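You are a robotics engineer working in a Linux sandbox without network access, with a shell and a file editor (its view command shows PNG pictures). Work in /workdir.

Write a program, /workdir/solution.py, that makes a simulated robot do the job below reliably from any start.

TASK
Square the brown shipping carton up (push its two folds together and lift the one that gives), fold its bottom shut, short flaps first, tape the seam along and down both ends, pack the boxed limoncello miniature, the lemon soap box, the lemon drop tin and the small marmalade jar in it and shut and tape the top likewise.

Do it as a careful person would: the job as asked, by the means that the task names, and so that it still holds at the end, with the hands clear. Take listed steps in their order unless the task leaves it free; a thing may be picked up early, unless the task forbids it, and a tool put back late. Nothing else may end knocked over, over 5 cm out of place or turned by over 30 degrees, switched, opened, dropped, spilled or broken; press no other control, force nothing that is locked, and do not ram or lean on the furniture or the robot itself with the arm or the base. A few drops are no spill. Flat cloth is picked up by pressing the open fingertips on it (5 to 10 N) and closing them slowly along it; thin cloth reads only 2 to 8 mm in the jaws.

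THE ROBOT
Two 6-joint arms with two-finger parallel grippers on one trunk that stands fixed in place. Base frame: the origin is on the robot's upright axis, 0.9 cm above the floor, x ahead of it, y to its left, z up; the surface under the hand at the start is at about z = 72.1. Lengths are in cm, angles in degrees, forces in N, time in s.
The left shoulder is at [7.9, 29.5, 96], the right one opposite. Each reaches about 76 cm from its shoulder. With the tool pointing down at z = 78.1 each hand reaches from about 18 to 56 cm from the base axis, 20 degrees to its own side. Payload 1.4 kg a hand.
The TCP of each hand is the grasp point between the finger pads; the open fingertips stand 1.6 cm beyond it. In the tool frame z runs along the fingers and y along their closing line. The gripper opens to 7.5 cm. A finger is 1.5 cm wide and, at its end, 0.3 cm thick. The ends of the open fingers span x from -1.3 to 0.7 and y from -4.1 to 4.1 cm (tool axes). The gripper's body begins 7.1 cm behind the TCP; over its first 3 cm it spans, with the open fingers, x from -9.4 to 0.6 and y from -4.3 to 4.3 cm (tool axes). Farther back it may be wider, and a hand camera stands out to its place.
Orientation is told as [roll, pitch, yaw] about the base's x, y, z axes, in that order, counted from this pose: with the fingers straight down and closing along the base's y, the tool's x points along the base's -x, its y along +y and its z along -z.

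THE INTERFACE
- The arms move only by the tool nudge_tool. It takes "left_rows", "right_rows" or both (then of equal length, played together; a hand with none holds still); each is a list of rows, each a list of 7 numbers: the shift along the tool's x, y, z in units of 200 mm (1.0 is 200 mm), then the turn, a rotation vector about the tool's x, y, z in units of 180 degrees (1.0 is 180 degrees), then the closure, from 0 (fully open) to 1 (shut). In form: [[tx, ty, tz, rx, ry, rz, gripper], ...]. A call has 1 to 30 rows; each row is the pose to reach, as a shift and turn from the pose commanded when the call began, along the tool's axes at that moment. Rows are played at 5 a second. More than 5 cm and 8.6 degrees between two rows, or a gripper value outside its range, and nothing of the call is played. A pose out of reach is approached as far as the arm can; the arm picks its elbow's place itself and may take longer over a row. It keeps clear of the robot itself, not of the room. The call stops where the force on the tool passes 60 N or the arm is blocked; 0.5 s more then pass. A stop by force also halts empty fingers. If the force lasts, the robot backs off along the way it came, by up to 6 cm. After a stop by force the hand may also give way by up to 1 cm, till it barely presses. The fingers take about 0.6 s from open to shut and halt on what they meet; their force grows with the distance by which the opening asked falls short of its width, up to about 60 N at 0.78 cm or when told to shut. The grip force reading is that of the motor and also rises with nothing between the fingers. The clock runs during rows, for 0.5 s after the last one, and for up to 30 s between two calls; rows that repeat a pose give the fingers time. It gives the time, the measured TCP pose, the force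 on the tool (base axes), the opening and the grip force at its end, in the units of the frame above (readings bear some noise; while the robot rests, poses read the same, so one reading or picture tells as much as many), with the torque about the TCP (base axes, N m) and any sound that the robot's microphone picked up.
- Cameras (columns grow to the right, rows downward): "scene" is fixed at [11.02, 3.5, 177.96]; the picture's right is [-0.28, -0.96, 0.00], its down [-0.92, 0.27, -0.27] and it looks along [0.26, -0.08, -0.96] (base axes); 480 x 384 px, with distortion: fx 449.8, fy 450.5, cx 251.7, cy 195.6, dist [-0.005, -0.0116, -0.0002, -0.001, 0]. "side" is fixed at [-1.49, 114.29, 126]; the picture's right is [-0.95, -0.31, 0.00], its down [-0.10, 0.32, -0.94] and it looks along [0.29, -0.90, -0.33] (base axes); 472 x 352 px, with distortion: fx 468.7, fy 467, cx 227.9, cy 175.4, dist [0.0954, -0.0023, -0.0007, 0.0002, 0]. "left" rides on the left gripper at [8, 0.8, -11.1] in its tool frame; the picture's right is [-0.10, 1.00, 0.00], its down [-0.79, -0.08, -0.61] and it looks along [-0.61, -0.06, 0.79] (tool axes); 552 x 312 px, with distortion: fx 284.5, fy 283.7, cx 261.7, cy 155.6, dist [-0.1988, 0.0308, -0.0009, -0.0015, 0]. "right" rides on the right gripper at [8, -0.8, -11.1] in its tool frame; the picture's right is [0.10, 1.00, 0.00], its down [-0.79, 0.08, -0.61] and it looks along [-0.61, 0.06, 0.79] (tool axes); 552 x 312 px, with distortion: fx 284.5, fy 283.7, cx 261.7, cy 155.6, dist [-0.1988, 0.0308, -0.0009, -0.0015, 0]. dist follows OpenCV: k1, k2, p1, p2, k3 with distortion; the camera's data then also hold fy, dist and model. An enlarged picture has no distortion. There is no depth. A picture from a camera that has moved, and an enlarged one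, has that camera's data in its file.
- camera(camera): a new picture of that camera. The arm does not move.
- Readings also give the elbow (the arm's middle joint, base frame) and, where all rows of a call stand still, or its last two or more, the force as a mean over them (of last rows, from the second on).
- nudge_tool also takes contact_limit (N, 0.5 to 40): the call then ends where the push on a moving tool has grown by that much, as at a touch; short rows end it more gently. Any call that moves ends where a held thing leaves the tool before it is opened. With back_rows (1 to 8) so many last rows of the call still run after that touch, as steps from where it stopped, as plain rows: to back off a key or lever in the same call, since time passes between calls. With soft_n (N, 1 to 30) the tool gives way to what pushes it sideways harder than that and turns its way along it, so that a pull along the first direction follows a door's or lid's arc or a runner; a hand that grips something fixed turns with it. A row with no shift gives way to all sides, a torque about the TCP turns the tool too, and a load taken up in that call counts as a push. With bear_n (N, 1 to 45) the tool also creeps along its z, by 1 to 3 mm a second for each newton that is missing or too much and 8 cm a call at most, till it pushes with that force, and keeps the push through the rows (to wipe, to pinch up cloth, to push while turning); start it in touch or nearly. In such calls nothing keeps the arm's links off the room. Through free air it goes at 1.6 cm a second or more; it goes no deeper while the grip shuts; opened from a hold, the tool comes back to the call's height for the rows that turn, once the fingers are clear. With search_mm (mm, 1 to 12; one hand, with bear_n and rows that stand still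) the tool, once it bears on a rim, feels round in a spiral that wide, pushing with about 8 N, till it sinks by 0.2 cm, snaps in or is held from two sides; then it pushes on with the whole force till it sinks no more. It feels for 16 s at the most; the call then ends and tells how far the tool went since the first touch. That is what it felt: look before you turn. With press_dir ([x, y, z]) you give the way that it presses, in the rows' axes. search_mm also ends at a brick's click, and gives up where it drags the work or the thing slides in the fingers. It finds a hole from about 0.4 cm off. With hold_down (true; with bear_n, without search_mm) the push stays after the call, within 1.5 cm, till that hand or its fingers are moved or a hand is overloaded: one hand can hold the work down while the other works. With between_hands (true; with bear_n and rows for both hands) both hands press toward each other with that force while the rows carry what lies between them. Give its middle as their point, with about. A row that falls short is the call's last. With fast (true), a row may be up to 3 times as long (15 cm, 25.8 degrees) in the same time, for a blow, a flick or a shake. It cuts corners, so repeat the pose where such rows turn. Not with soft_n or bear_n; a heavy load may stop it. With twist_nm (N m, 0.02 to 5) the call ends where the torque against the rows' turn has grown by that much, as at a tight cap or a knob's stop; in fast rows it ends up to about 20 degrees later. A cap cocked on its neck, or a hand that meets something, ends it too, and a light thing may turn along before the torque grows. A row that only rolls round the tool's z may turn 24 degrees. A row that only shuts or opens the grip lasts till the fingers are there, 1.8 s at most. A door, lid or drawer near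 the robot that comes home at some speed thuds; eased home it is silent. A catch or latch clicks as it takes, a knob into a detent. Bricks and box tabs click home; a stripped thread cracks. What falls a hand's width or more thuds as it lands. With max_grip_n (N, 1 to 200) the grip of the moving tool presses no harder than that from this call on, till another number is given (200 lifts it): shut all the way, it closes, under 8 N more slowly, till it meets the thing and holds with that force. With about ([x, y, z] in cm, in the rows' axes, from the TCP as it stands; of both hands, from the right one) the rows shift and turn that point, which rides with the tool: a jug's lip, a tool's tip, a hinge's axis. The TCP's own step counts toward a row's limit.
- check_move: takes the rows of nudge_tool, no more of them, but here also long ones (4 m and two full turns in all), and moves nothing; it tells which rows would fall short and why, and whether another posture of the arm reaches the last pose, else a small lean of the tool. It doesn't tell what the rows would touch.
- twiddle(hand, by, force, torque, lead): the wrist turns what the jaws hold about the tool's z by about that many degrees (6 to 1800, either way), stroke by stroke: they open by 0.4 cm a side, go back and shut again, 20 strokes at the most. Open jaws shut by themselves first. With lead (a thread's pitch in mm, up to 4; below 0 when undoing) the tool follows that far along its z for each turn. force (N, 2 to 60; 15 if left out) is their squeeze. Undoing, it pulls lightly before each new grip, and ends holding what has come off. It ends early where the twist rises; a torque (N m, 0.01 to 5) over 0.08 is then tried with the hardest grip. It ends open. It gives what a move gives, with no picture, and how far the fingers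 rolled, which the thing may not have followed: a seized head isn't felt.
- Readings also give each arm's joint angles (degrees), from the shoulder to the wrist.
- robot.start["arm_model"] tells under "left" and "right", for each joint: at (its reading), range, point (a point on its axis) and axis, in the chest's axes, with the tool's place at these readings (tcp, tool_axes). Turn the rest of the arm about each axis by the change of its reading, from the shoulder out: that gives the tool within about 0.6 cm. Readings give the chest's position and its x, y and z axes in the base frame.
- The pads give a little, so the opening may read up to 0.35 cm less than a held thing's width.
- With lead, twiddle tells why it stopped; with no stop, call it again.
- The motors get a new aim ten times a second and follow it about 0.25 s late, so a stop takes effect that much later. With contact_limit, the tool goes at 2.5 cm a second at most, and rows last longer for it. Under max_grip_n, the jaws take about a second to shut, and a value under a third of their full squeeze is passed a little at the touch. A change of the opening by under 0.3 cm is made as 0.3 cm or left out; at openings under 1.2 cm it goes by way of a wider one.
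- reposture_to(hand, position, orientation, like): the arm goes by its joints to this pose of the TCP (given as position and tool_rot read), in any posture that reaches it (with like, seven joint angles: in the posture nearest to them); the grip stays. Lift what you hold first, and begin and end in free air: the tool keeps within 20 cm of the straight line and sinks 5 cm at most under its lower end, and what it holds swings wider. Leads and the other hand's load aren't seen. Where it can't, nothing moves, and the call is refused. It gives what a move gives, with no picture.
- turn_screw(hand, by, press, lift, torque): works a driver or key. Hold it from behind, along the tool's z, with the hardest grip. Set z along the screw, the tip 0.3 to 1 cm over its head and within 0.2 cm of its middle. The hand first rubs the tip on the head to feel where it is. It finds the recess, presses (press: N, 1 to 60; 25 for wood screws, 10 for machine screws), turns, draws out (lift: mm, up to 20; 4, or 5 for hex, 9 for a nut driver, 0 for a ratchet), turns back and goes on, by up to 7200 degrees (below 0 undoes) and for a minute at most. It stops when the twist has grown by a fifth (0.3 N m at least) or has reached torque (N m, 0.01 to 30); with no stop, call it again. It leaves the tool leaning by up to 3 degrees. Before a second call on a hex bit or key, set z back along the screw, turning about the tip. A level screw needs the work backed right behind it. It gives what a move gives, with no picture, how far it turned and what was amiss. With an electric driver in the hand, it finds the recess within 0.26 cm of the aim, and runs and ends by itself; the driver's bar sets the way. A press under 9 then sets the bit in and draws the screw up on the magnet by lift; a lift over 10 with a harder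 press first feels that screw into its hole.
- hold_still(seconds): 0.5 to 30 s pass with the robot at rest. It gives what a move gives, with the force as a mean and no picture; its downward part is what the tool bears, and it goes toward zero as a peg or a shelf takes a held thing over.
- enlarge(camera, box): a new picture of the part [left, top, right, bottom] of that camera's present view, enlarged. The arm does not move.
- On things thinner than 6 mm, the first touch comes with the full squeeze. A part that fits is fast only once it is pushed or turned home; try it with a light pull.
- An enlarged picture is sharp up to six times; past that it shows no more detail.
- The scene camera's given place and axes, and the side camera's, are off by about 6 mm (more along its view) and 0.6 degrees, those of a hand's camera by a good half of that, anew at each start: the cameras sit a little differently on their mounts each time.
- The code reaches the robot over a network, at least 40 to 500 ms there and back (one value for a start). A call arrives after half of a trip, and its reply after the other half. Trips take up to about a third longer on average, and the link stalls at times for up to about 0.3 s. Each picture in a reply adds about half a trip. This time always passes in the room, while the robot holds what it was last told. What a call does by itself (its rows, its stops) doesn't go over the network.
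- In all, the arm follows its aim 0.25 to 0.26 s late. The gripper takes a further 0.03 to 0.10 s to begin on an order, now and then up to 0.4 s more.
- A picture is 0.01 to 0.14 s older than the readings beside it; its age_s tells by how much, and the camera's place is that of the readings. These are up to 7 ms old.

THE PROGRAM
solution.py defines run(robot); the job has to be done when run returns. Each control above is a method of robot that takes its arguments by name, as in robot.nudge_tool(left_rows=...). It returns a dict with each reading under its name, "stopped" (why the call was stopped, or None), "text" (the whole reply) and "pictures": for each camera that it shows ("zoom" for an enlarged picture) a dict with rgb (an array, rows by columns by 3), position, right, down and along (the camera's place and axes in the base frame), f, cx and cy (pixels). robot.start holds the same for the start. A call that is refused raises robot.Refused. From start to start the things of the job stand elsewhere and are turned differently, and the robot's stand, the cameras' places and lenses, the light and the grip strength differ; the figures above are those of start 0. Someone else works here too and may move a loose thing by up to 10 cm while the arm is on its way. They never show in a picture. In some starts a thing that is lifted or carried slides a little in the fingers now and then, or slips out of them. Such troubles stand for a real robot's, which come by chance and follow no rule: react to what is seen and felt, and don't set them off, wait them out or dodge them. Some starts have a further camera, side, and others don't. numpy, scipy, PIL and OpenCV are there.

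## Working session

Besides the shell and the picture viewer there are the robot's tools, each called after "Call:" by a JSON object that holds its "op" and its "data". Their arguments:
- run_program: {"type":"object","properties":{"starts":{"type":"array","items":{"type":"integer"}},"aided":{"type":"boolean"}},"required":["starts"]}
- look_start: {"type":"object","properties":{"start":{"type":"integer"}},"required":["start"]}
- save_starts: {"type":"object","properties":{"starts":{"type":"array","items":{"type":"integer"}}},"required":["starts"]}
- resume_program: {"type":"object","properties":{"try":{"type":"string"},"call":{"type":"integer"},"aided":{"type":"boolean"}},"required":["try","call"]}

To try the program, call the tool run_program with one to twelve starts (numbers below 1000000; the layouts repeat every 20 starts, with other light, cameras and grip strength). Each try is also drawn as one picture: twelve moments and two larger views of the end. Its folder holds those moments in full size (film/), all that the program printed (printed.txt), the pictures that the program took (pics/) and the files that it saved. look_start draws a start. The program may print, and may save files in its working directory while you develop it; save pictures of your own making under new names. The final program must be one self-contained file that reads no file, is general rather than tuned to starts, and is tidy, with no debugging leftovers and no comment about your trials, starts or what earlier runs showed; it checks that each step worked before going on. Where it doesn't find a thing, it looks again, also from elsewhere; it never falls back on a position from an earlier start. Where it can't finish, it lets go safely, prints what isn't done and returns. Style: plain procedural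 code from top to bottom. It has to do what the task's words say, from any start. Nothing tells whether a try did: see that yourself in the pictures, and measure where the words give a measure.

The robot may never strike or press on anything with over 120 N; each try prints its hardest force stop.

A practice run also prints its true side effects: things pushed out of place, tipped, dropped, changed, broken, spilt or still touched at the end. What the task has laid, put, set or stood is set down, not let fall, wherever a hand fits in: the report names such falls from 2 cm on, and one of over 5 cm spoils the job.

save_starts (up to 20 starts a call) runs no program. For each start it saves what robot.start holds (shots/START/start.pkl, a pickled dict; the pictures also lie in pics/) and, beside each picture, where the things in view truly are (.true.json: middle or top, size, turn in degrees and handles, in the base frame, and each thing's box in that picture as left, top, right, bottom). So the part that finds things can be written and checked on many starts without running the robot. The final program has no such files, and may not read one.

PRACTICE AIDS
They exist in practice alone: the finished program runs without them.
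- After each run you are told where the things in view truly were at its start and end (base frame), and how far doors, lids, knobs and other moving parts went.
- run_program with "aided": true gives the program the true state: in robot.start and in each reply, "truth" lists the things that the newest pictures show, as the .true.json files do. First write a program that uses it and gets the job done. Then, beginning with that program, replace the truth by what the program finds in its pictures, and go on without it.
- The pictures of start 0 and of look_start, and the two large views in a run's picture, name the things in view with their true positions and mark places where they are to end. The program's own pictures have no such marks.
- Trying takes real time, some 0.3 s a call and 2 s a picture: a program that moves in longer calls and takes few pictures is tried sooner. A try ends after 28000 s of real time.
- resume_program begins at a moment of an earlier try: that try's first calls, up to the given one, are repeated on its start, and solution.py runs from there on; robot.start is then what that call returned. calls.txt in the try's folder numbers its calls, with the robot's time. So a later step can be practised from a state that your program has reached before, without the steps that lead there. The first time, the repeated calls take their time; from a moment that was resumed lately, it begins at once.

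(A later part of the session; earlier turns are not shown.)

```bash
cd /workdir && ls && wc -l src/*.py && cat src/base.py
```

```text
exp
pics
runs
shots
solution.py
src
start0
tools
view
  314 src/base.py
  160 src/dev.py
  131 src/find.py
  212 src/handle.py
  157 src/plan.py
  197 src/see.py
  112 src/square.py
   11 src/tape.py
 1294 total
import math

import cv2
import numpy as np
from scipy import ndimage, optimize
from scipy.spatial.transform import Rotation

HANDS = ('left', 'right')
SIDE = {'left': 1.0, 'right': -1.0}
UP = np.array([0.0, 0.0, 1.0])
FINGERS_DOWN = np.diag([-1.0, 1.0, -1.0])
FULL_GAP = 7.5
S = {}


class Failed(Exception):
    """A step could not be done."""


# ---------------------------------------------------------------- poses

def vec(*a):
    return np.array(a, float)


def unit(v):
    v = np.asarray(v, float)
    return v / (np.linalg.norm(v) + 1e-12)


def rot(axis, degrees):
    return cv2.Rodrigues(unit(axis) * math.radians(degrees))[0]


def rotvec(R):
    return np.degrees(Rotation.from_matrix(R).as_rotvec())


def from_rotvec(v):
    return cv2.Rodrigues(np.radians(np.asarray(v, float)))[0]


def pose(p=(0, 0, 0), R=np.eye(3)):
    """A 4 x 4 pose, or a stack of them."""
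    T = np.zeros(np.broadcast_shapes(np.shape(p)[:-1], np.shape(R)[:-2]) + (4, 4))
    T[..., :3, :3], T[..., :3, 3], T[..., 3, 3] = R, p, 1
    return T


def inv(T):
    return pose(-T[:3, :3].T @ T[:3, 3], T[:3, :3].T)


def at(T, p):
    return np.asarray(p, float) @ T[:3, :3].T + T[:3, 3]


def shifted(T, d):
    return pose(T[:3, 3] + d, T[:3, :3])


def turned(T, point, axis, degrees):
    R = rot(axis, degrees)
    return pose(point + R @ (T[:3, 3] - point), R @ T[:3, :3])


def axes(z, x):
    """Rotation whose z is given and whose x is as near as possible to the given one."""
    z = unit(z)
    x = unit(np.asarray(x, float) - z * np.dot(x, z))
    return np.column_stack([x, np.cross(z, x), z])


def down(yaw=0.0):
    return rot(UP, yaw) @ FINGERS_DOWN


def heading(v):
    return math.degrees(math.atan2(v[1], v[0]))


def toward(degrees):
    return vec(math.cos(math.radians(degrees)), math.sin(math.radians(degrees)), 0)


def wrap(a, period=360.0):
    return (a + period / 2) % period - period / 2


def between(A, B, t):
    return pose(A[:3, 3] * (1 - t) + B[:3, 3] * t, A[:3, :3] @ from_rotvec(t * rotvec(A[:3, :3].T @ B[:3, :3])))


def apart(A, B):
    return np.linalg.norm(A[:3, 3] - B[:3, 3]), np.linalg.norm(rotvec(A[:3, :3].T @ B[:3, :3]))


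# ---------------------------------------------------------------- the arms

JOINT_RANGE = np.array([[-148, 173], [-88, 118], [2, 175], [-88, 88], [2, 178], [-118, 118]], float)
UPPER_ARM, FOREARM, ELBOW_OFFSET, WRIST_LINK = 26.4, 25.22, 13.76, 7.4
JOINT_STIFFNESS = vec(80, 80, 80, 10, 10, 10)
TIP = vec(0.5, 0, 1.6)
SAG = vec(0, 2.5, 0.3, 4.5, 3, 0)
WRIST_IN_TOOL = vec(-4.4, 0, -16.63)


def solve_arm(hand, T):
    """Joint angles, the least room to a joint's end (degrees) and points of the arm, for one tool pose or many."""
    side = SIDE[hand]
    foot = vec(6, 30 * side, 96)
    x, y, z = T[..., :3, 0], T[..., :3, 1], T[..., :3, 2]
    wrist = T[..., :3, 3] + T[..., :3, :3] @ WRIST_IN_TOOL
    azimuth = np.arctan2(wrist[..., 1] - foot[1], wrist[..., 0] - foot[0])
    out = np.stack([np.cos(azimuth), np.sin(azimuth), 0 * azimuth], -1)
    across = np.stack([-out[..., 1], out[..., 0], out[..., 2]], -1)

    def way(angle):
        return out * np.sin(angle)[..., None] + UP * np.cos(angle)[..., None]

    lean = np.arcsin(np.clip((z * across).sum(-1), -1, 1))
    pitch = np.arctan2((z * out).sum(-1), z[..., 2]) % (2 * math.pi)
    shoulder = foot + 2 * out
    bend = wrist - WRIST_LINK * way(pitch)
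    r, h = ((bend - shoulder) * out).sum(-1), bend[..., 2] - foot[2]
    span = np.hypot(r, h)
    knee = np.arccos(np.clip((span ** 2 - UPPER_ARM ** 2 - FOREARM ** 2) / (2 * UPPER_ARM * FOREARM), -1, 1))
    lift = np.arctan2(r, h) - np.arctan2(FOREARM * np.sin(knee), UPPER_ARM + FOREARM * np.cos(knee))
    back = way(pitch + math.pi / 2)
    roll = np.arctan2((back * y).sum(-1), (back * x).sum(-1))
    knee = knee + math.radians(ELBOW_OFFSET)
    q = np.degrees(np.stack([-side * azimuth, lift, knee, pitch - lift - knee, math.pi / 2 + side * lean, side * roll], -1))
    ends = JOINT_RANGE + np.abs(S['offsets'][hand])[:, None] * (1, -1)
    room = np.minimum(np.minimum(q - ends[:, 0], ends[:, 1] - q).min(-1), 6 * (UPPER_ARM + FOREARM - span))
    elbow = shoulder + UPPER_ARM * way(lift)
    crook = elbow + 6 * way(lift + knee - math.pi / 2) + 3 * way(lift + knee)
    return q, room, np.stack([shoulder, elbow, crook, bend, bend - 5.5 * back, wrist - 6 * back, wrist], -2)


ARM_CHAIN = np.array([(1 - t) * np.eye(7)[a] + t * np.eye(7)[b] for a, b, ts in (
    (0, 1, (0.4, 0.6, 0.8, 1)), (2, 3, (0, 0.2, 0.4, 0.6, 0.8, 1)), (4, 5, (0.3, 1)), (5, 6, (1,))) for t in ts])
ARM_RADII = vec(3.8, 3.8, 4, 4.8, 4.2, 3.6, 3.4, 3.4, 3.6, 4.2, 3, 3.7, 3.5)
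PLATE = (pose((4, 0, 82.2)), vec(12, 42, 3.3))


FINGER = np.array([(0.45, 1.4, 0.2), (0.3, 0, 0.3), (-1, 0, 0.3), (-1.8, -0.9, 0.4), (0.1, -1.8, 0.55), (-2.6, -1.8, 0.55), (-0.1, -2.8, 0.7),
                   (-3.6, -2.8, 0.7), (-0.3, -3.8, 0.9), (-2.3, -3.8, 0.9), (-4.6, -3.8, 0.9), (-6.3, -5, 1), (-0.5, -6, 1.2), (-3, -6, 1.2),
                   (-5.6, -6, 1.2), (-8.2, -6.2, 1.2)])
PALM = 2 * len(FINGER)


def hand_balls(hand, opening):
    """Balls (tool frame, with radius) that cover the hand: the fingers from their tips on, then from PALM on the rest."""
    balls = [(x, s * (opening / 2 + 0.8 * r), z, r) for x, z, r in FINGER for s in (1, -1)]
    balls += [(x, y, -7.8, 1.2) for x in (-0.5, -4.4, -8.3) for y in (-3.4, 0, 3.4)]
    balls += [(-4.4, 0, -10.5, 3.1), (-4.4, 0, -13.5, 3.1), (-8, 0, -9.8, 1.6)]
    balls += [(x, 0.8 * SIDE[hand], -12.4, r) for x, r in ((1, 0.9), (3.5, 0.9), (6, 0.9), (9, 2.0))]
    return np.array(balls)


def arm_balls(hand, T, opening, held=None):
    """Room to the joints' ends, and middles and radii of balls that cover hand, load and arm."""
    _, room, points = solve_arm(hand, T)
    local = hand_balls(hand, opening)
    if held is not None:
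        local = np.vstack([local, held])
    middles = local[:, :3] @ np.swapaxes(T[..., :3, :3], -1, -2) + T[..., None, :3, 3]
    return room, np.concatenate([middles, ARM_CHAIN @ points], -2), np.r_[local[:, 3], ARM_RADII]


def box_distance(points, box):
    d = np.abs((points - box[0][..., None, :3, 3]) @ box[0][..., :3, :3]) - box[1]
    return np.linalg.norm(np.maximum(d, 0), axis=-1) + np.minimum(d.max(-1), 0)


def tool_pose(hand, q):
    """The tool pose at these joint angles, for one set or many."""
    side = SIDE[hand]
    q = np.radians(q)[..., None]
    out = np.cos(q[..., 0, :]) * vec(1, 0, 0) - side * np.sin(q[..., 0, :]) * vec(0, 1, 0)
    across = np.cross(UP, out)
    upper, fore, link = [out * np.sin(a) + UP * np.cos(a) for a in (
        q[..., 1, :], q[..., 1:3, :].sum(-2) - math.radians(ELBOW_OFFSET), q[..., 1:4, :].sum(-2))]
    wrist = vec(6, 30 * side, 96) + 2 * out + UPPER_ARM * upper + FOREARM * fore + WRIST_LINK * link
    z = link * np.sin(q[..., 4, :]) - side * across * np.cos(q[..., 4, :])
    back = np.cross(across, link)
    x = back * np.cos(q[..., 5, :]) - side * np.cross(z, back) * np.sin(q[..., 5, :])
    R = np.stack([x, np.cross(z, x), z], -1)
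    return pose(wrist - R @ WRIST_IN_TOOL, R)


def eased(hand, T, room=6.0):
    """The pose, with the fingers tilted away from the shoulder as far as it takes to reach it."""
    out = unit((T[:3, 3] - vec(6, 30 * SIDE[hand], 0)) * vec(1, 1, 0))
    for tilt in range(0, 91, 2):
        other = turned(T, T[:3, 3], np.cross(out, UP), tilt)
        if solve_arm(hand, other)[1] >= room:
            return other
    return T


def jacobian(hand, q, point):
    """How far a point of the tool moves (m) for a radian of each joint."""
    T = tool_pose(hand, q[..., None, :] + np.eye(7, 6) * math.degrees(1e-3))
    places = T[..., :3, :3] @ point + T[..., :3, 3]
    return (places[..., :6, :] - places[..., 6:, :]) * 10


def corrected(hand, T, sense=1):
    """The true pose for one that the motors read; with sense -1, the reverse."""
    q = solve_arm(hand, T)[0]
    return tool_pose(hand, q + sense * (S['offsets'][hand] - SAG * jacobian(hand, q, vec(-3, 0, -10))[..., 2]))


def pressing(hand, T, *pushes):
    """The aim under which the soft arm, held at T, exerts these (force, point of the tool) pairs."""
    q, room, _ = solve_arm(hand, T)
    if room < 1:
        raise Failed('the %s hand cannot reach %s %s' % (hand, np.round(T[:3, 3]), np.round(q)))
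    torque = sum(jacobian(hand, q, point) @ push for push, point in pushes)
    q = np.clip(q + np.degrees(torque / JOINT_STIFFNESS), *(JOINT_RANGE + (np.abs(S['offsets'][hand]) + 2)[:, None] * (1, -1)).T)
    return tool_pose(hand, q)


def note(reply):
    """Keeps the readings of a reply."""
    if 'left_position' in reply:
        S['reading'] = reply
    return reply


def read_pose(hand):
    r = S['reading']
    turn = Rotation.from_euler('xyz', r[hand + '_tool_rot'], degrees=True).as_matrix()
    return pose(r[hand + '_position'], turn @ FINGERS_DOWN)


def measured(hand):
    return corrected(hand, read_pose(hand))


def gap(hand):
    return S['reading'][hand + '_finger_gap']


def force(hand):
    return np.array(S['reading'][hand + '_force'], float)


def play(paths, gaps=None, **options):
    """Plays tool poses (base frame, five a second); gives the reason if the robot stopped early."""
    count = max(len(p) for p in paths.values())
    gaps = gaps or {}
    for hand, path in paths.items():
        for T in path:
            room, middles, radii = arm_balls(hand, T, S['gap'][hand])
            if room < 1 or (box_distance(middles, PLATE) - radii).min() < 1.8:
                raise Failed('the %s hand cannot reach %s %s room %.1f plate %.1f' % (hand, np.round(T[:3, 3]), np.round(solve_arm(hand, T)[0]), room, (box_distance(middles, PLATE) - radii).min()))
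    for first in range(0, count, 30):
        rows = {}
        for hand, path in paths.items():
            start = inv(S['sent'][hand])
            wanted = np.broadcast_to(gaps.get(hand, S['gap'][hand]), count)
            rows[hand + '_rows'] = []
            for i in range(first, min(first + 30, count)):
                T = path[min(i, len(path) - 1)]
                S['sent'][hand] = corrected(hand, T, -1)
                step = start @ S['sent'][hand]
                rows[hand + '_rows'].append([float(v) for v in (*step[:3, 3] / 20, *rotvec(step[:3, :3]) / 180,
                                                                np.clip(1 - wanted[i] / FULL_GAP, 0, 1))])
            S['aim'][hand], S['gap'][hand] = T, float(wanted[i])
        reply = note(S['robot'].nudge_tool(**rows, **options))
        if 'out of reach' in reply['text']:
            raise Failed('a hand fell short')
        if reply['stopped']:
            for hand in paths:
                S['aim'][hand], S['sent'][hand] = measured(hand), read_pose(hand)
            return reply['stopped']
    return None


def move(speed=15.0, turn_speed=40.0, gaps=None, wait=0, options=None, **goals):
    """Takes one hand or both together along straight lines through the given poses."""
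    goals = {hand: g if isinstance(g, list) else [g] for hand, g in goals.items()}
    paths = {hand: [] for hand in goals}
    last = {hand: S['aim'][hand] for hand in goals}
    for k in range(max(len(g) for g in goals.values())):
        ends = {hand: g[min(k, len(g) - 1)] for hand, g in goals.items()}
        lengths = [apart(last[hand], ends[hand]) for hand in goals]
        n = max(1, *(math.ceil(max(d * 5 / speed, a * 5 / turn_speed) - 1e-6) for d, a in lengths))
        for hand in goals:
            paths[hand] += [between(last[hand], ends[hand], (i + 1) / n) for i in range(n)]
        last = ends
    for hand in goals:
        paths[hand] += [last[hand]] * wait
    return play(paths, gaps, **(options or {}))


def grip(wait=3, options=None, **gaps):
    return play({hand: [S['aim'][hand]] * wait for hand in gaps}, gaps, **(options or {}))


def begin(robot):
    S.clear()
    S['robot'] = robot
    note(robot.start)
    S['offsets'] = {hand: np.zeros(6) for hand in HANDS}
    S['mounts'] = {camera: np.eye(4) for camera in HANDS + ('scene',)}
    S['sent'] = {hand: read_pose(hand) for hand in HANDS}
    S['aim'] = {hand: measured(hand) for hand in HANDS}
    S['gap'] = {hand: FULL_GAP for hand in HANDS}
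    S['held'] = {hand: None for hand in HANDS}
    S['things'] = {}
```

```bash
cd /workdir && cat src/plan.py src/tape.py exp/t1.py src/dev.py
```

```text
# ---------------------------------------------------------------- the carton's shape

LENGTH, WIDTH, HEIGHT, BOARD, FLAP = 22.0, 15.0, 10.1, 0.35, 7.55
WALLS = ('front', 'right', 'back', 'left')
ENDS = {'bottom': -1, 'top': 1}


def panels(K, angle=90.0, folds=None):
    """Boxes (pose, half sizes) of walls and flaps. K is the carton's middle: x along the long walls, y to its top."""
    half = WIDTH / 2 * vec(math.cos(math.radians(angle)), 0, math.sin(math.radians(angle)))
    corners = [vec(x * LENGTH / 2, 0, 0) + s * half for x, s in ((-1, -1), (1, -1), (1, 1), (-1, 1))]
    boxes = {}
    for i, wall in enumerate(WALLS):
        a, b = corners[i], corners[(i + 1) % 4]
        span, height = np.linalg.norm(b - a) / 2, HEIGHT / 2 - BOARD * (i % 2)
        W = K @ pose((a + b) / 2, axes(np.cross(b - a, (0, 1, 0)), b - a)) @ pose((0, 0, -BOARD / 2))
        boxes[wall] = (W, vec(span, height, BOARD / 2))
        for end, s in ENDS.items():
            hinge = W @ pose((0, s * height, 0), rot((s, 0, 0), (folds or {}).get((wall, end), 0.0)))
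            boxes[wall, end] = (hinge @ pose((0, s * FLAP / 2, 0)), vec(span - BOARD, FLAP / 2, BOARD / 2))
    return boxes


# ---------------------------------------------------------------- keeping clear

def other(hand):
    return HANDS[hand == 'left']


def clearance(hand, T, opening=None, boxes=None, touching=False, partner=True, handled=()):
    """Room to the joints' ends and distance to all that is known, for a stack of tool poses; fingers may meet handled boxes."""
    room, middles, radii = arm_balls(hand, T, S['gap'][hand] if opening is None else opening, S['held'][hand])
    if boxes is None:
        boxes = [box for thing in S['things'].values() for box in thing]
    free = middles[..., 2] - S['table']
    for box in boxes:
        free = np.minimum(free, box_distance(middles, box))
    if touching:
        free[..., :PALM] = (free[..., :PALM] - radii[:PALM]) * np.repeat(8 / (1.8 - FINGER[:, 1]), 2) + radii[:PALM]
        free[..., :2] = 9
    for box in handled:
        free[..., PALM:] = np.minimum(free[..., PALM:], box_distance(middles[..., PALM:, :], box) + 1)
    free = np.minimum(free, box_distance(middles, PLATE) - 1.5)
    for side in (1, -1):
        foot = box_distance(middles[..., :-len(ARM_RADII), :], (pose((6, 30 * side, 92)), vec(6, 6, 8)))
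        free[..., :-len(ARM_RADII)] = np.minimum(free[..., :-len(ARM_RADII)], foot - 1.5)
    if partner is not False:
        mate = other(hand)
        _, theirs, sizes = arm_balls(mate, measured(mate) if partner is True else partner, S['gap'][mate], S['held'][mate])
        square = (middles ** 2).sum(-1)[..., None] + (theirs ** 2).sum(-1)[..., None, :] - 2 * middles @ np.swapaxes(theirs, -1, -2)
        free = np.minimum(free, (np.sqrt(np.maximum(square, 0)) - sizes).min(-1) - 3)
    return room, (free - radii).min(-1)


def joint_line(hand, a, b, step=3.5, turn_step=8.0):
    """Tool poses along a straight line between two sets of joint angles."""
    T = tool_pose(hand, np.linspace(a, b, 13))
    shift = np.linalg.norm(np.diff(T[:, :3, 3], axis=0), axis=1).max()
    turn = np.linalg.norm(rotvec(T[1:, :3, :3] @ np.swapaxes(T[:-1, :3, :3], 1, 2)), axis=1).max()
    return tool_pose(hand, np.linspace(a, b, 2 + int(12 * max(shift / step, turn / turn_step)))[1:])


def route(hand, start, goal, margin=3.0):
    """Tool poses of a clear way between two poses, by up to two stations."""
    ends = np.array([start, goal])
    a, b = solve_arm(hand, ends)[0]
    end_room = clearance(hand, ends)[1] - 0.3

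    def clear(p, q):
        T = joint_line(hand, p, q, 2.0, 5.0)
        away = np.linalg.norm(T[:, None, :3, 3] - ends[:, :3, 3], axis=-1)
        return (clearance(hand, T)[1] >= np.minimum(margin, (end_room + 0.2 * away).min(1))).all()

    def length(*way):
        return sum(np.linalg.norm((p - q) * vec(1, 1, 0.7, 0.4, 0.4, 0.25), axis=-1) for p, q in zip(way, way[1:]))

    way = [a, b]
    if not clear(a, b):
        dice = np.random.default_rng(0)
        stations = a + (b - a) * dice.random((900, 1)) + dice.normal(size=(900, 6)) * dice.uniform(4, 35, (900, 1))
        stations = np.clip(stations, JOINT_RANGE[:, 0] + vec(5, 5, 30, 5, 8, 5), JOINT_RANGE[:, 1] - 8)
        T = tool_pose(hand, stations)
        stations = stations[(clearance(hand, T)[1] > margin) & (np.abs(solve_arm(hand, T)[0] - stations).max(1) < 1)]
        firsts, lasts = [], []
        for q in stations[np.argsort(length(a, stations, b))]:
            first, last = clear(a, q), clear(q, b)
            ways = [[a, q, b]] if first and last else [[a, q, p, b] for p in lasts[:5] if first] + [[a, p, q, b] for p in firsts[:5] if last]
            way = next((w for w in ways if len(w) == 3 or clear(w[1], w[2])), None)
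            if way:
                break
            firsts, lasts = firsts + [q] * int(first), lasts + [q] * int(last)
        else:
            raise Failed('no clear way for the %s hand' % hand)
    return [T for p, q in zip(way, way[1:]) for T in joint_line(hand, p, q)]


def travel(hand, goal, opening=None):
    """Takes a hand through free air to a pose."""
    if solve_arm(hand, goal)[1] < 1:
        raise Failed('the %s hand cannot reach %s %s' % (hand, np.round(goal[:3, 3]), np.round(solve_arm(hand, goal)[0])))
    before = S['gap'][hand]
    S['gap'][hand] = max(before, opening or 0)
    if play({hand: route(hand, S['aim'][hand], goal) + [goal]}, {hand: before if opening is None else opening}):
        raise Failed('the %s hand met something on its way' % hand)


def slanted(azimuths, leans, rolls):
    """All hand rotations with the fingers leaning so far from straight down toward these headings, and so rolled."""
    grid = np.stack(np.meshgrid(azimuths, -np.asarray(leans, float), rolls, indexing='ij'), -1).reshape(-1, 3)
    return Rotation.from_euler('ZYZ', grid, degrees=True).as_matrix() @ FINGERS_DOWN


def placed(points, R, spot=TIP):
    """Tool poses that put a spot of the hand at these points; for a stack of rotations, one row of poses for each."""
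    R = R[:, None] if R.ndim == 3 else R
    return pose(np.asarray(points, float) - R @ np.asarray(spot, float), R)


def merits(hand, paths, bonus=0.0, enough=2.5, **settings):
    """How well each of these paths (paths x poses x 4 x 4) keeps clear of things and of the joints' ends."""
    room = solve_arm(hand, paths)[1].min(1)
    able = room > 3
    free = np.full(len(paths), -99.0)
    if able.any():
        free[able] = clearance(hand, paths[able], **settings)[1].min(1)
    least = np.minimum(free, room / 6)
    return np.minimum(least, enough) + 3 * np.minimum(least - 0.5, 0) + 0.05 * np.minimum(free, 6) + 0.01 * np.minimum(room, 30) + bonus


def choose(hand, paths, bonus=0.0, enough=2.5, **settings):
    """Which of these paths is the best, and its merit."""
    merit = merits(hand, paths, bonus, enough, **settings)
    k = np.argmax(merit)
    dbg_choice(hand, paths[k], settings)
    return k, merit[k]


def hands_apart(left, right, opening):
    """The least distance between the two arms, for stacks of poses."""
    (_, a, radii), (_, b, _) = arm_balls('left', left, opening), arm_balls('right', right, opening)
    square = (a ** 2).sum(-1)[..., None] + (b ** 2).sum(-1)[..., None, :] - 2 * a @ np.swapaxes(b, -1, -2)
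    return (np.sqrt(np.maximum(square, 0)) - radii - radii[:, None]).min((-1, -2))


def choose_pair(paths, bonus, enough=1.5, **settings):
    """The best two paths to be played together, one of each hand's."""
    best = {}
    for hand in HANDS:
        merit = merits(hand, paths[hand], bonus[hand], enough, partner=False, **settings)
        order = np.argsort(-merit)[:max(1, np.sum(merit > merit.max() - 4))]
        order = order[np.unique(np.geomspace(1, len(order), 70).astype(int) - 1)]
        best[hand] = paths[hand][order], merit[order]
    free = np.array([hands_apart(path, best['right'][0], settings['opening']).min(1) for path in best['left'][0]])
    total = best['left'][1][:, None] + best['right'][1] + np.minimum(free, 5) + 3 * np.minimum(free - 3.5, 0)
    pair = {hand: best[hand][0][k] for hand, k in zip(HANDS, np.unravel_index(total.argmax(), total.shape))}
    dbg_choice('left', pair['left'], dict(settings, partner=pair['right'])); dbg_choice('right', pair['right'], dict(settings, partner=False))
    return pair
# ---------------------------------------------------------------- the tape gun

ROLLER, ROLLER_RADIUS, GUN_WEIGHT, GUN_MIDDLE = vec(10.6, -6.15, 2.9), 1.2, 4.7, vec(-1, -0.5, 2.5)
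GUN_BALLS = np.array([(*(2.8 * toward(a))[:2], 2.9, 3.1) for a in range(0, 360, 45)] + [(x, -2.75, 2.9, 1.8) for x in (-11, -14, -17.3)]
                     + [(6.5, -3.5, 2.9, 2.2)])


def gun_at(point, way, pitch):
    """The gun's pose with its roller at a point, heading this way, its handle tilted forward from upright."""
    R = axes(np.cross(UP, way), -UP * math.cos(math.radians(pitch)) - way * math.sin(math.radians(pitch)))
    return placed(point, R, ROLLER)
#use base plan see find square handle tape dev
def run(robot):
    robot=dev_begin(robot,STATE); S['whole']=look()
    TRUTH.setdefault('blue tape gun',dict(centre=[56.7,-51.5,75],yaw=-3,foot_top_z=[72,78],call=0))
    G=gun0(); G[2,3]=S['table']; S['G0']=G
    H=S['H']=tip((-8.3,-2.75,0.9),axes(lean(vec(1,0,0),35),vec(-1,0,0)))
    travel('right',shifted(G@H,8*UP),7); move(right=G@H,speed=6,wait=2); look('right'); grip(right=0,wait=5)
    S['things'].pop('blue tape gun',None)
    S['held']['right']=np.column_stack([at(inv(H),GUN_BALLS[:,:3]),GUN_BALLS[:,3]])
    move(right=shifted(G@H,(0,0,14)),speed=8,wait=3); look('right')
    K=S['carton']; u=-K[:3,0]; top=seam_point('bottom',0)
    def A(s,z,th,F=vec(0,0,0)): return pressing('right',gun_at(top+u*s+UP*z,u,th)@H,(UP*GUN_WEIGHT,at(inv(H),GUN_MIDDLE)),(F,at(inv(H),ROLLER)))
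    def rep(t):
        G=measured('right')@inv(H); d=at(G,ROLLER)-top
        print(t,'roller',fm([d@u,d@np.cross(UP,u),d[2]]),'F',fm(force('right'),0),fl())
    travel('right',A(-15,2,-5)); move(right=A(-15,-5,-5),speed=6,wait=2); rep('off'); shot(cam='scene'); look('right')
    checkpoint('gun')
    move(right=A(-12.55,-5,-5,5*u),speed=3,wait=4); rep('wall'); look('right')
    move(right=A(-12.55,-1,-5,5*u),speed=3,wait=2); rep('up'); look('right')
    move(right=[A(-11.35-1.2*math.cos(a),1.2*math.sin(a),0,5*(u*math.cos(a)-UP*math.sin(a))) for a in np.radians([0,30,60,90])],speed=3,wait=2); rep('edge')
    move(right=A(-6,1.2,10,-6*UP),speed=3,wait=2); rep('top'); look('right'); shot(cam='scene'); shot()
    true_carton(''); print([k for k,t in TRUTH.items() if 'tape' in k]); checkpoint('top')
# ---------------------------------------------------------------- development aids
import pickle, time, os
np.set_printoptions(precision=2, suppress=True, linewidth=200)
TRUTH = {}


class Spy:
    def __init__(self, robot):
        self.r = robot; self.start = robot.start; self.Refused = robot.Refused; self.n = 0; self.log = []
        self.keep(robot.start)
    def keep(self, reply):
        for t in reply.get('truth') or []:
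            TRUTH[t['name'].replace('brown shipping ', '')] = dict(t, call=self.n)
    def __getattr__(self, name):
        def call(**k):
            self.n += 1
            reply = getattr(self.r, name)(**k)
            self.keep(reply)
            if 'left_position' in reply and 'aim' in S:
                self.log.append((self.n, {k: v for k, v in reply.items() if k not in ('pictures', 'text')}, dict(S['aim'])))
                if len(self.log) % 5 == 0 or 'out of reach' in reply['text']: pickle.dump(self.log, open('log.pkl', 'wb'))
            if name in ('nudge_tool', 'hold_still', 'reposture_to'):
                extra = [l for l in reply['text'].split('\n') if not l.startswith(('clock', 'left_', 'right_', 'chest', 'left joints', 'right joints'))]
                if extra: print('   [%d]' % self.n, ' | '.join(extra))
            return reply
        return call


def show(tag, *hands):
    for h in hands or HANDS:
        M, A = measured(h), S['aim'][h]
        print('[%d] %s %s' % (S['robot'].n, tag, h[0]), fm(M[:3, 3]), 'err', fm(M[:3, 3] - A[:3, 3]), 'rot', fm(rotvec(M[:3, :3] @ A[:3, :3].T), 0), 'F', fm(force(h), 0), 'gap', gap(h))


def raw_project(c, P):
    d = np.asarray(P, float) - c['position']
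    z = d @ c['along']
    return vec(c['cx'] + c['f'] * (d @ c['right']) / z, c['cy'] + c['f'] * (d @ c['down']) / z), z


def peek(cam, centre, radius):
    c = S['cams'][cam]
    (u, v), z = raw_project(c, centre)
    h, w = c['shape']
    a = min(c['f'] * radius / z, w / 2); b = a * h / w
    u = np.clip(u, a, w - a); v = np.clip(v, b, h - b)
    return S['robot'].enlarge(camera=cam, box=[int(u - a), int(v - b), int(u + a), int(v + b)])['pictures']['zoom']


def tstate(tag='', gun=False):
    n = S['robot'].n
    out = []
    for k, t in TRUTH.items():
        if t['call'] != n: continue
        if k == 'carton' or (gun and k == 'blue tape gun'): out.append('%s %s yaw %g tilt %s' % (k, fm(t['centre']), t.get('yaw'), t.get('tilt')))
        elif 'now' in t and abs(t['now']) > 1.0 and k not in ('carton back wall',): out.append('%s=%g' % (''.join(w[0] if i else w[:2] for i, w in enumerate(k.split()[1:3])), t['now']))
    print('[%d] %s truth:' % (n, tag), '; '.join(out))


def checkpoint(name):
    note(S['robot'].hold_still(seconds=0.5))
    pickle.dump(({k: v for k, v in S.items() if k not in ('robot', 'whole')}, TRUTH, S['robot'].n), open('ck_%s.pkl' % name, 'wb'))
    print('CHECKPOINT', name, 'call', S['robot'].n, 'clock', S['reading']['clock'])


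def dev_begin(robot, state=None):
    spy = Spy(robot)
    if state and robot.start['clock'] > 0:
        import base64, zlib
        s, t, n = pickle.loads(zlib.decompress(base64.b64decode(state)))
        S.clear(); S.update(s); TRUTH.update(t); spy.n = n; S['robot'] = spy
        note(robot.start)
    else:
        begin(spy)
        S['cams'] = {k: dict({a: b for a, b in p.items() if a != 'rgb'}, shape=p['rgb'].shape[:2]) for k, p in robot.start['pictures'].items()}
    return spy


def carton0():
    t = TRUTH['carton']
    return pose([t['centre'][0], t['centre'][1], t['foot_top_z'][0]], rot(UP, t['yaw']))


def tip(p, R, off=(0, 0, 1.6)):
    return pose(np.asarray(p, float) - R @ np.asarray(off, float), R)


def chk(hand, Ts):
    r = [solve_arm(hand, T) for T in (Ts if isinstance(Ts, list) else [Ts])]
    k = int(np.argmin([a[1] for a in r]))
    if r[k][1] < 3: print('!! reach', hand, k, r[k][0], round(r[k][1], 1))
    return Ts


def fm(v, n=1):
    return '(' + ' '.join('%.*f' % (n, a) for a in np.ravel(v)) + ')'


def lean(d, t):
    return unit(d) * math.sin(math.radians(t)) - UP * math.cos(math.radians(t))





def gun0():
    t = TRUTH['blue tape gun']
    return pose([t['centre'][0], t['centre'][1], t['foot_top_z'][0]], rot(UP, t['yaw'])) @ pose((3.8, 0.93, 0))


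def true_carton(tag=None):
    """(K, angle, folds) from the newest truth."""
    n = max(t['call'] for k, t in TRUTH.items() if k.startswith('carton ') and 'now' in t)
    seen = {k: t for k, t in TRUTH.items() if t['call'] == n and k.startswith('carton') and 'centre' in t and 'leaflet' not in k}
    folds = {tuple(k.split()[1:3]): t['now'] for k, t in TRUTH.items() if k.endswith('flap')}
    key = lambda k: 'front' if k == 'carton' else k.split()[1] if k.endswith('wall') else tuple(k.split()[1:3])
    def res(x):
        P = panels(pose(x[:3], from_rotvec(x[3:6])), x[6], folds); r = []
        for k, t in seen.items():
            r += list(P[key(k)][0][:3, 3] - t['centre'])
            if k.endswith('flap'): r += list(8 * (P[key(k)][0][:3, 0] * ENDS[key(k)[1]] - t['axis']))
            if k.endswith('wall'): r += [x[6] - (180 - t['now'] if 'back' in k else t['now'])]
        return np.array(r)
    c = np.mean([t['centre'] for t in seen.values()], 0); best = None
    for R in Rotation.create_group('O'):
        s = optimize.least_squares(res, np.r_[c, np.degrees(R.as_rotvec()), 60], max_nfev=40)
        if best is None or s.cost < best.cost: best = s
        if best.cost < 0.3: break
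    x = best.x; K = pose(x[:3], from_rotvec(x[3:6]))
    if 'carton' not in S: S['things']['carton'] = list(panels(K, x[6], folds).values())
    if tag is not None:
        print('[%d] %s carton' % (S['robot'].n, tag), fm(x[:3]), 'e az %.0f z %.2f' % (heading(K[:3, 0]), K[2, 0]), 'fz %.2f nz %.2f' % (K[2, 1], K[2, 2]), 'ang %.1f' % x[6], 'cost %.2f' % best.cost if best.cost > .3 else '',
              ' '.join('%s%s=%.0f' % (key(k)[0][0], key(k)[1][0], t['now']) for k, t in seen.items() if k.endswith('flap') and abs(t['now']) > 1))
    return K, x[6], folds


def shot(centre=None, radius=24, cam='side'):
    if centre is None: centre = np.mean([b[0][:3, 3] for b in S['things']['carton']], 0)
    peek(cam, centre, radius)


def true_things():
    S['table'] = TRUTH['carton']['foot_top_z'][0] if 'carton' in TRUTH else TRUTH['carton left wall']['centre'][2] - 0.8
    for k, t in TRUTH.items():
        if 'size' in t and 'centre' in t and k != 'carton': S['things'][k] = [(pose(t['centre'], rot(UP, t['yaw'])), np.array(t['size']) / 2)]
    S['verbose'] = True


def dbg(tag, hand, spot=TIP, C=np.eye(4), end='\n'):
    print(tag, hand[0], fm(at(inv(C) @ measured(hand), spot), 2 if tag else 1) + fm(force(hand), 0), end=end)


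def dbg_choice(hand, path, settings):
    if S.get('verbose'):
        room, free = clearance(hand, path, **settings)
        print('   choose', hand[0], 'free %.1f room %.0f' % (free.min(), room.min()), 'z', fm(path[-1, :3, 2], 2), 'q', fm(solve_arm(hand, path[-1])[0], 0))


def fl():
    return ' '.join('%s%s=%.0f' % (k.split()[1][0], k.split()[2][0], t['now']) for k, t in sorted(TRUTH.items()) if k.endswith('flap') and abs(t['now']) > 2 and t['call'] >= S['robot'].n - 1)
```

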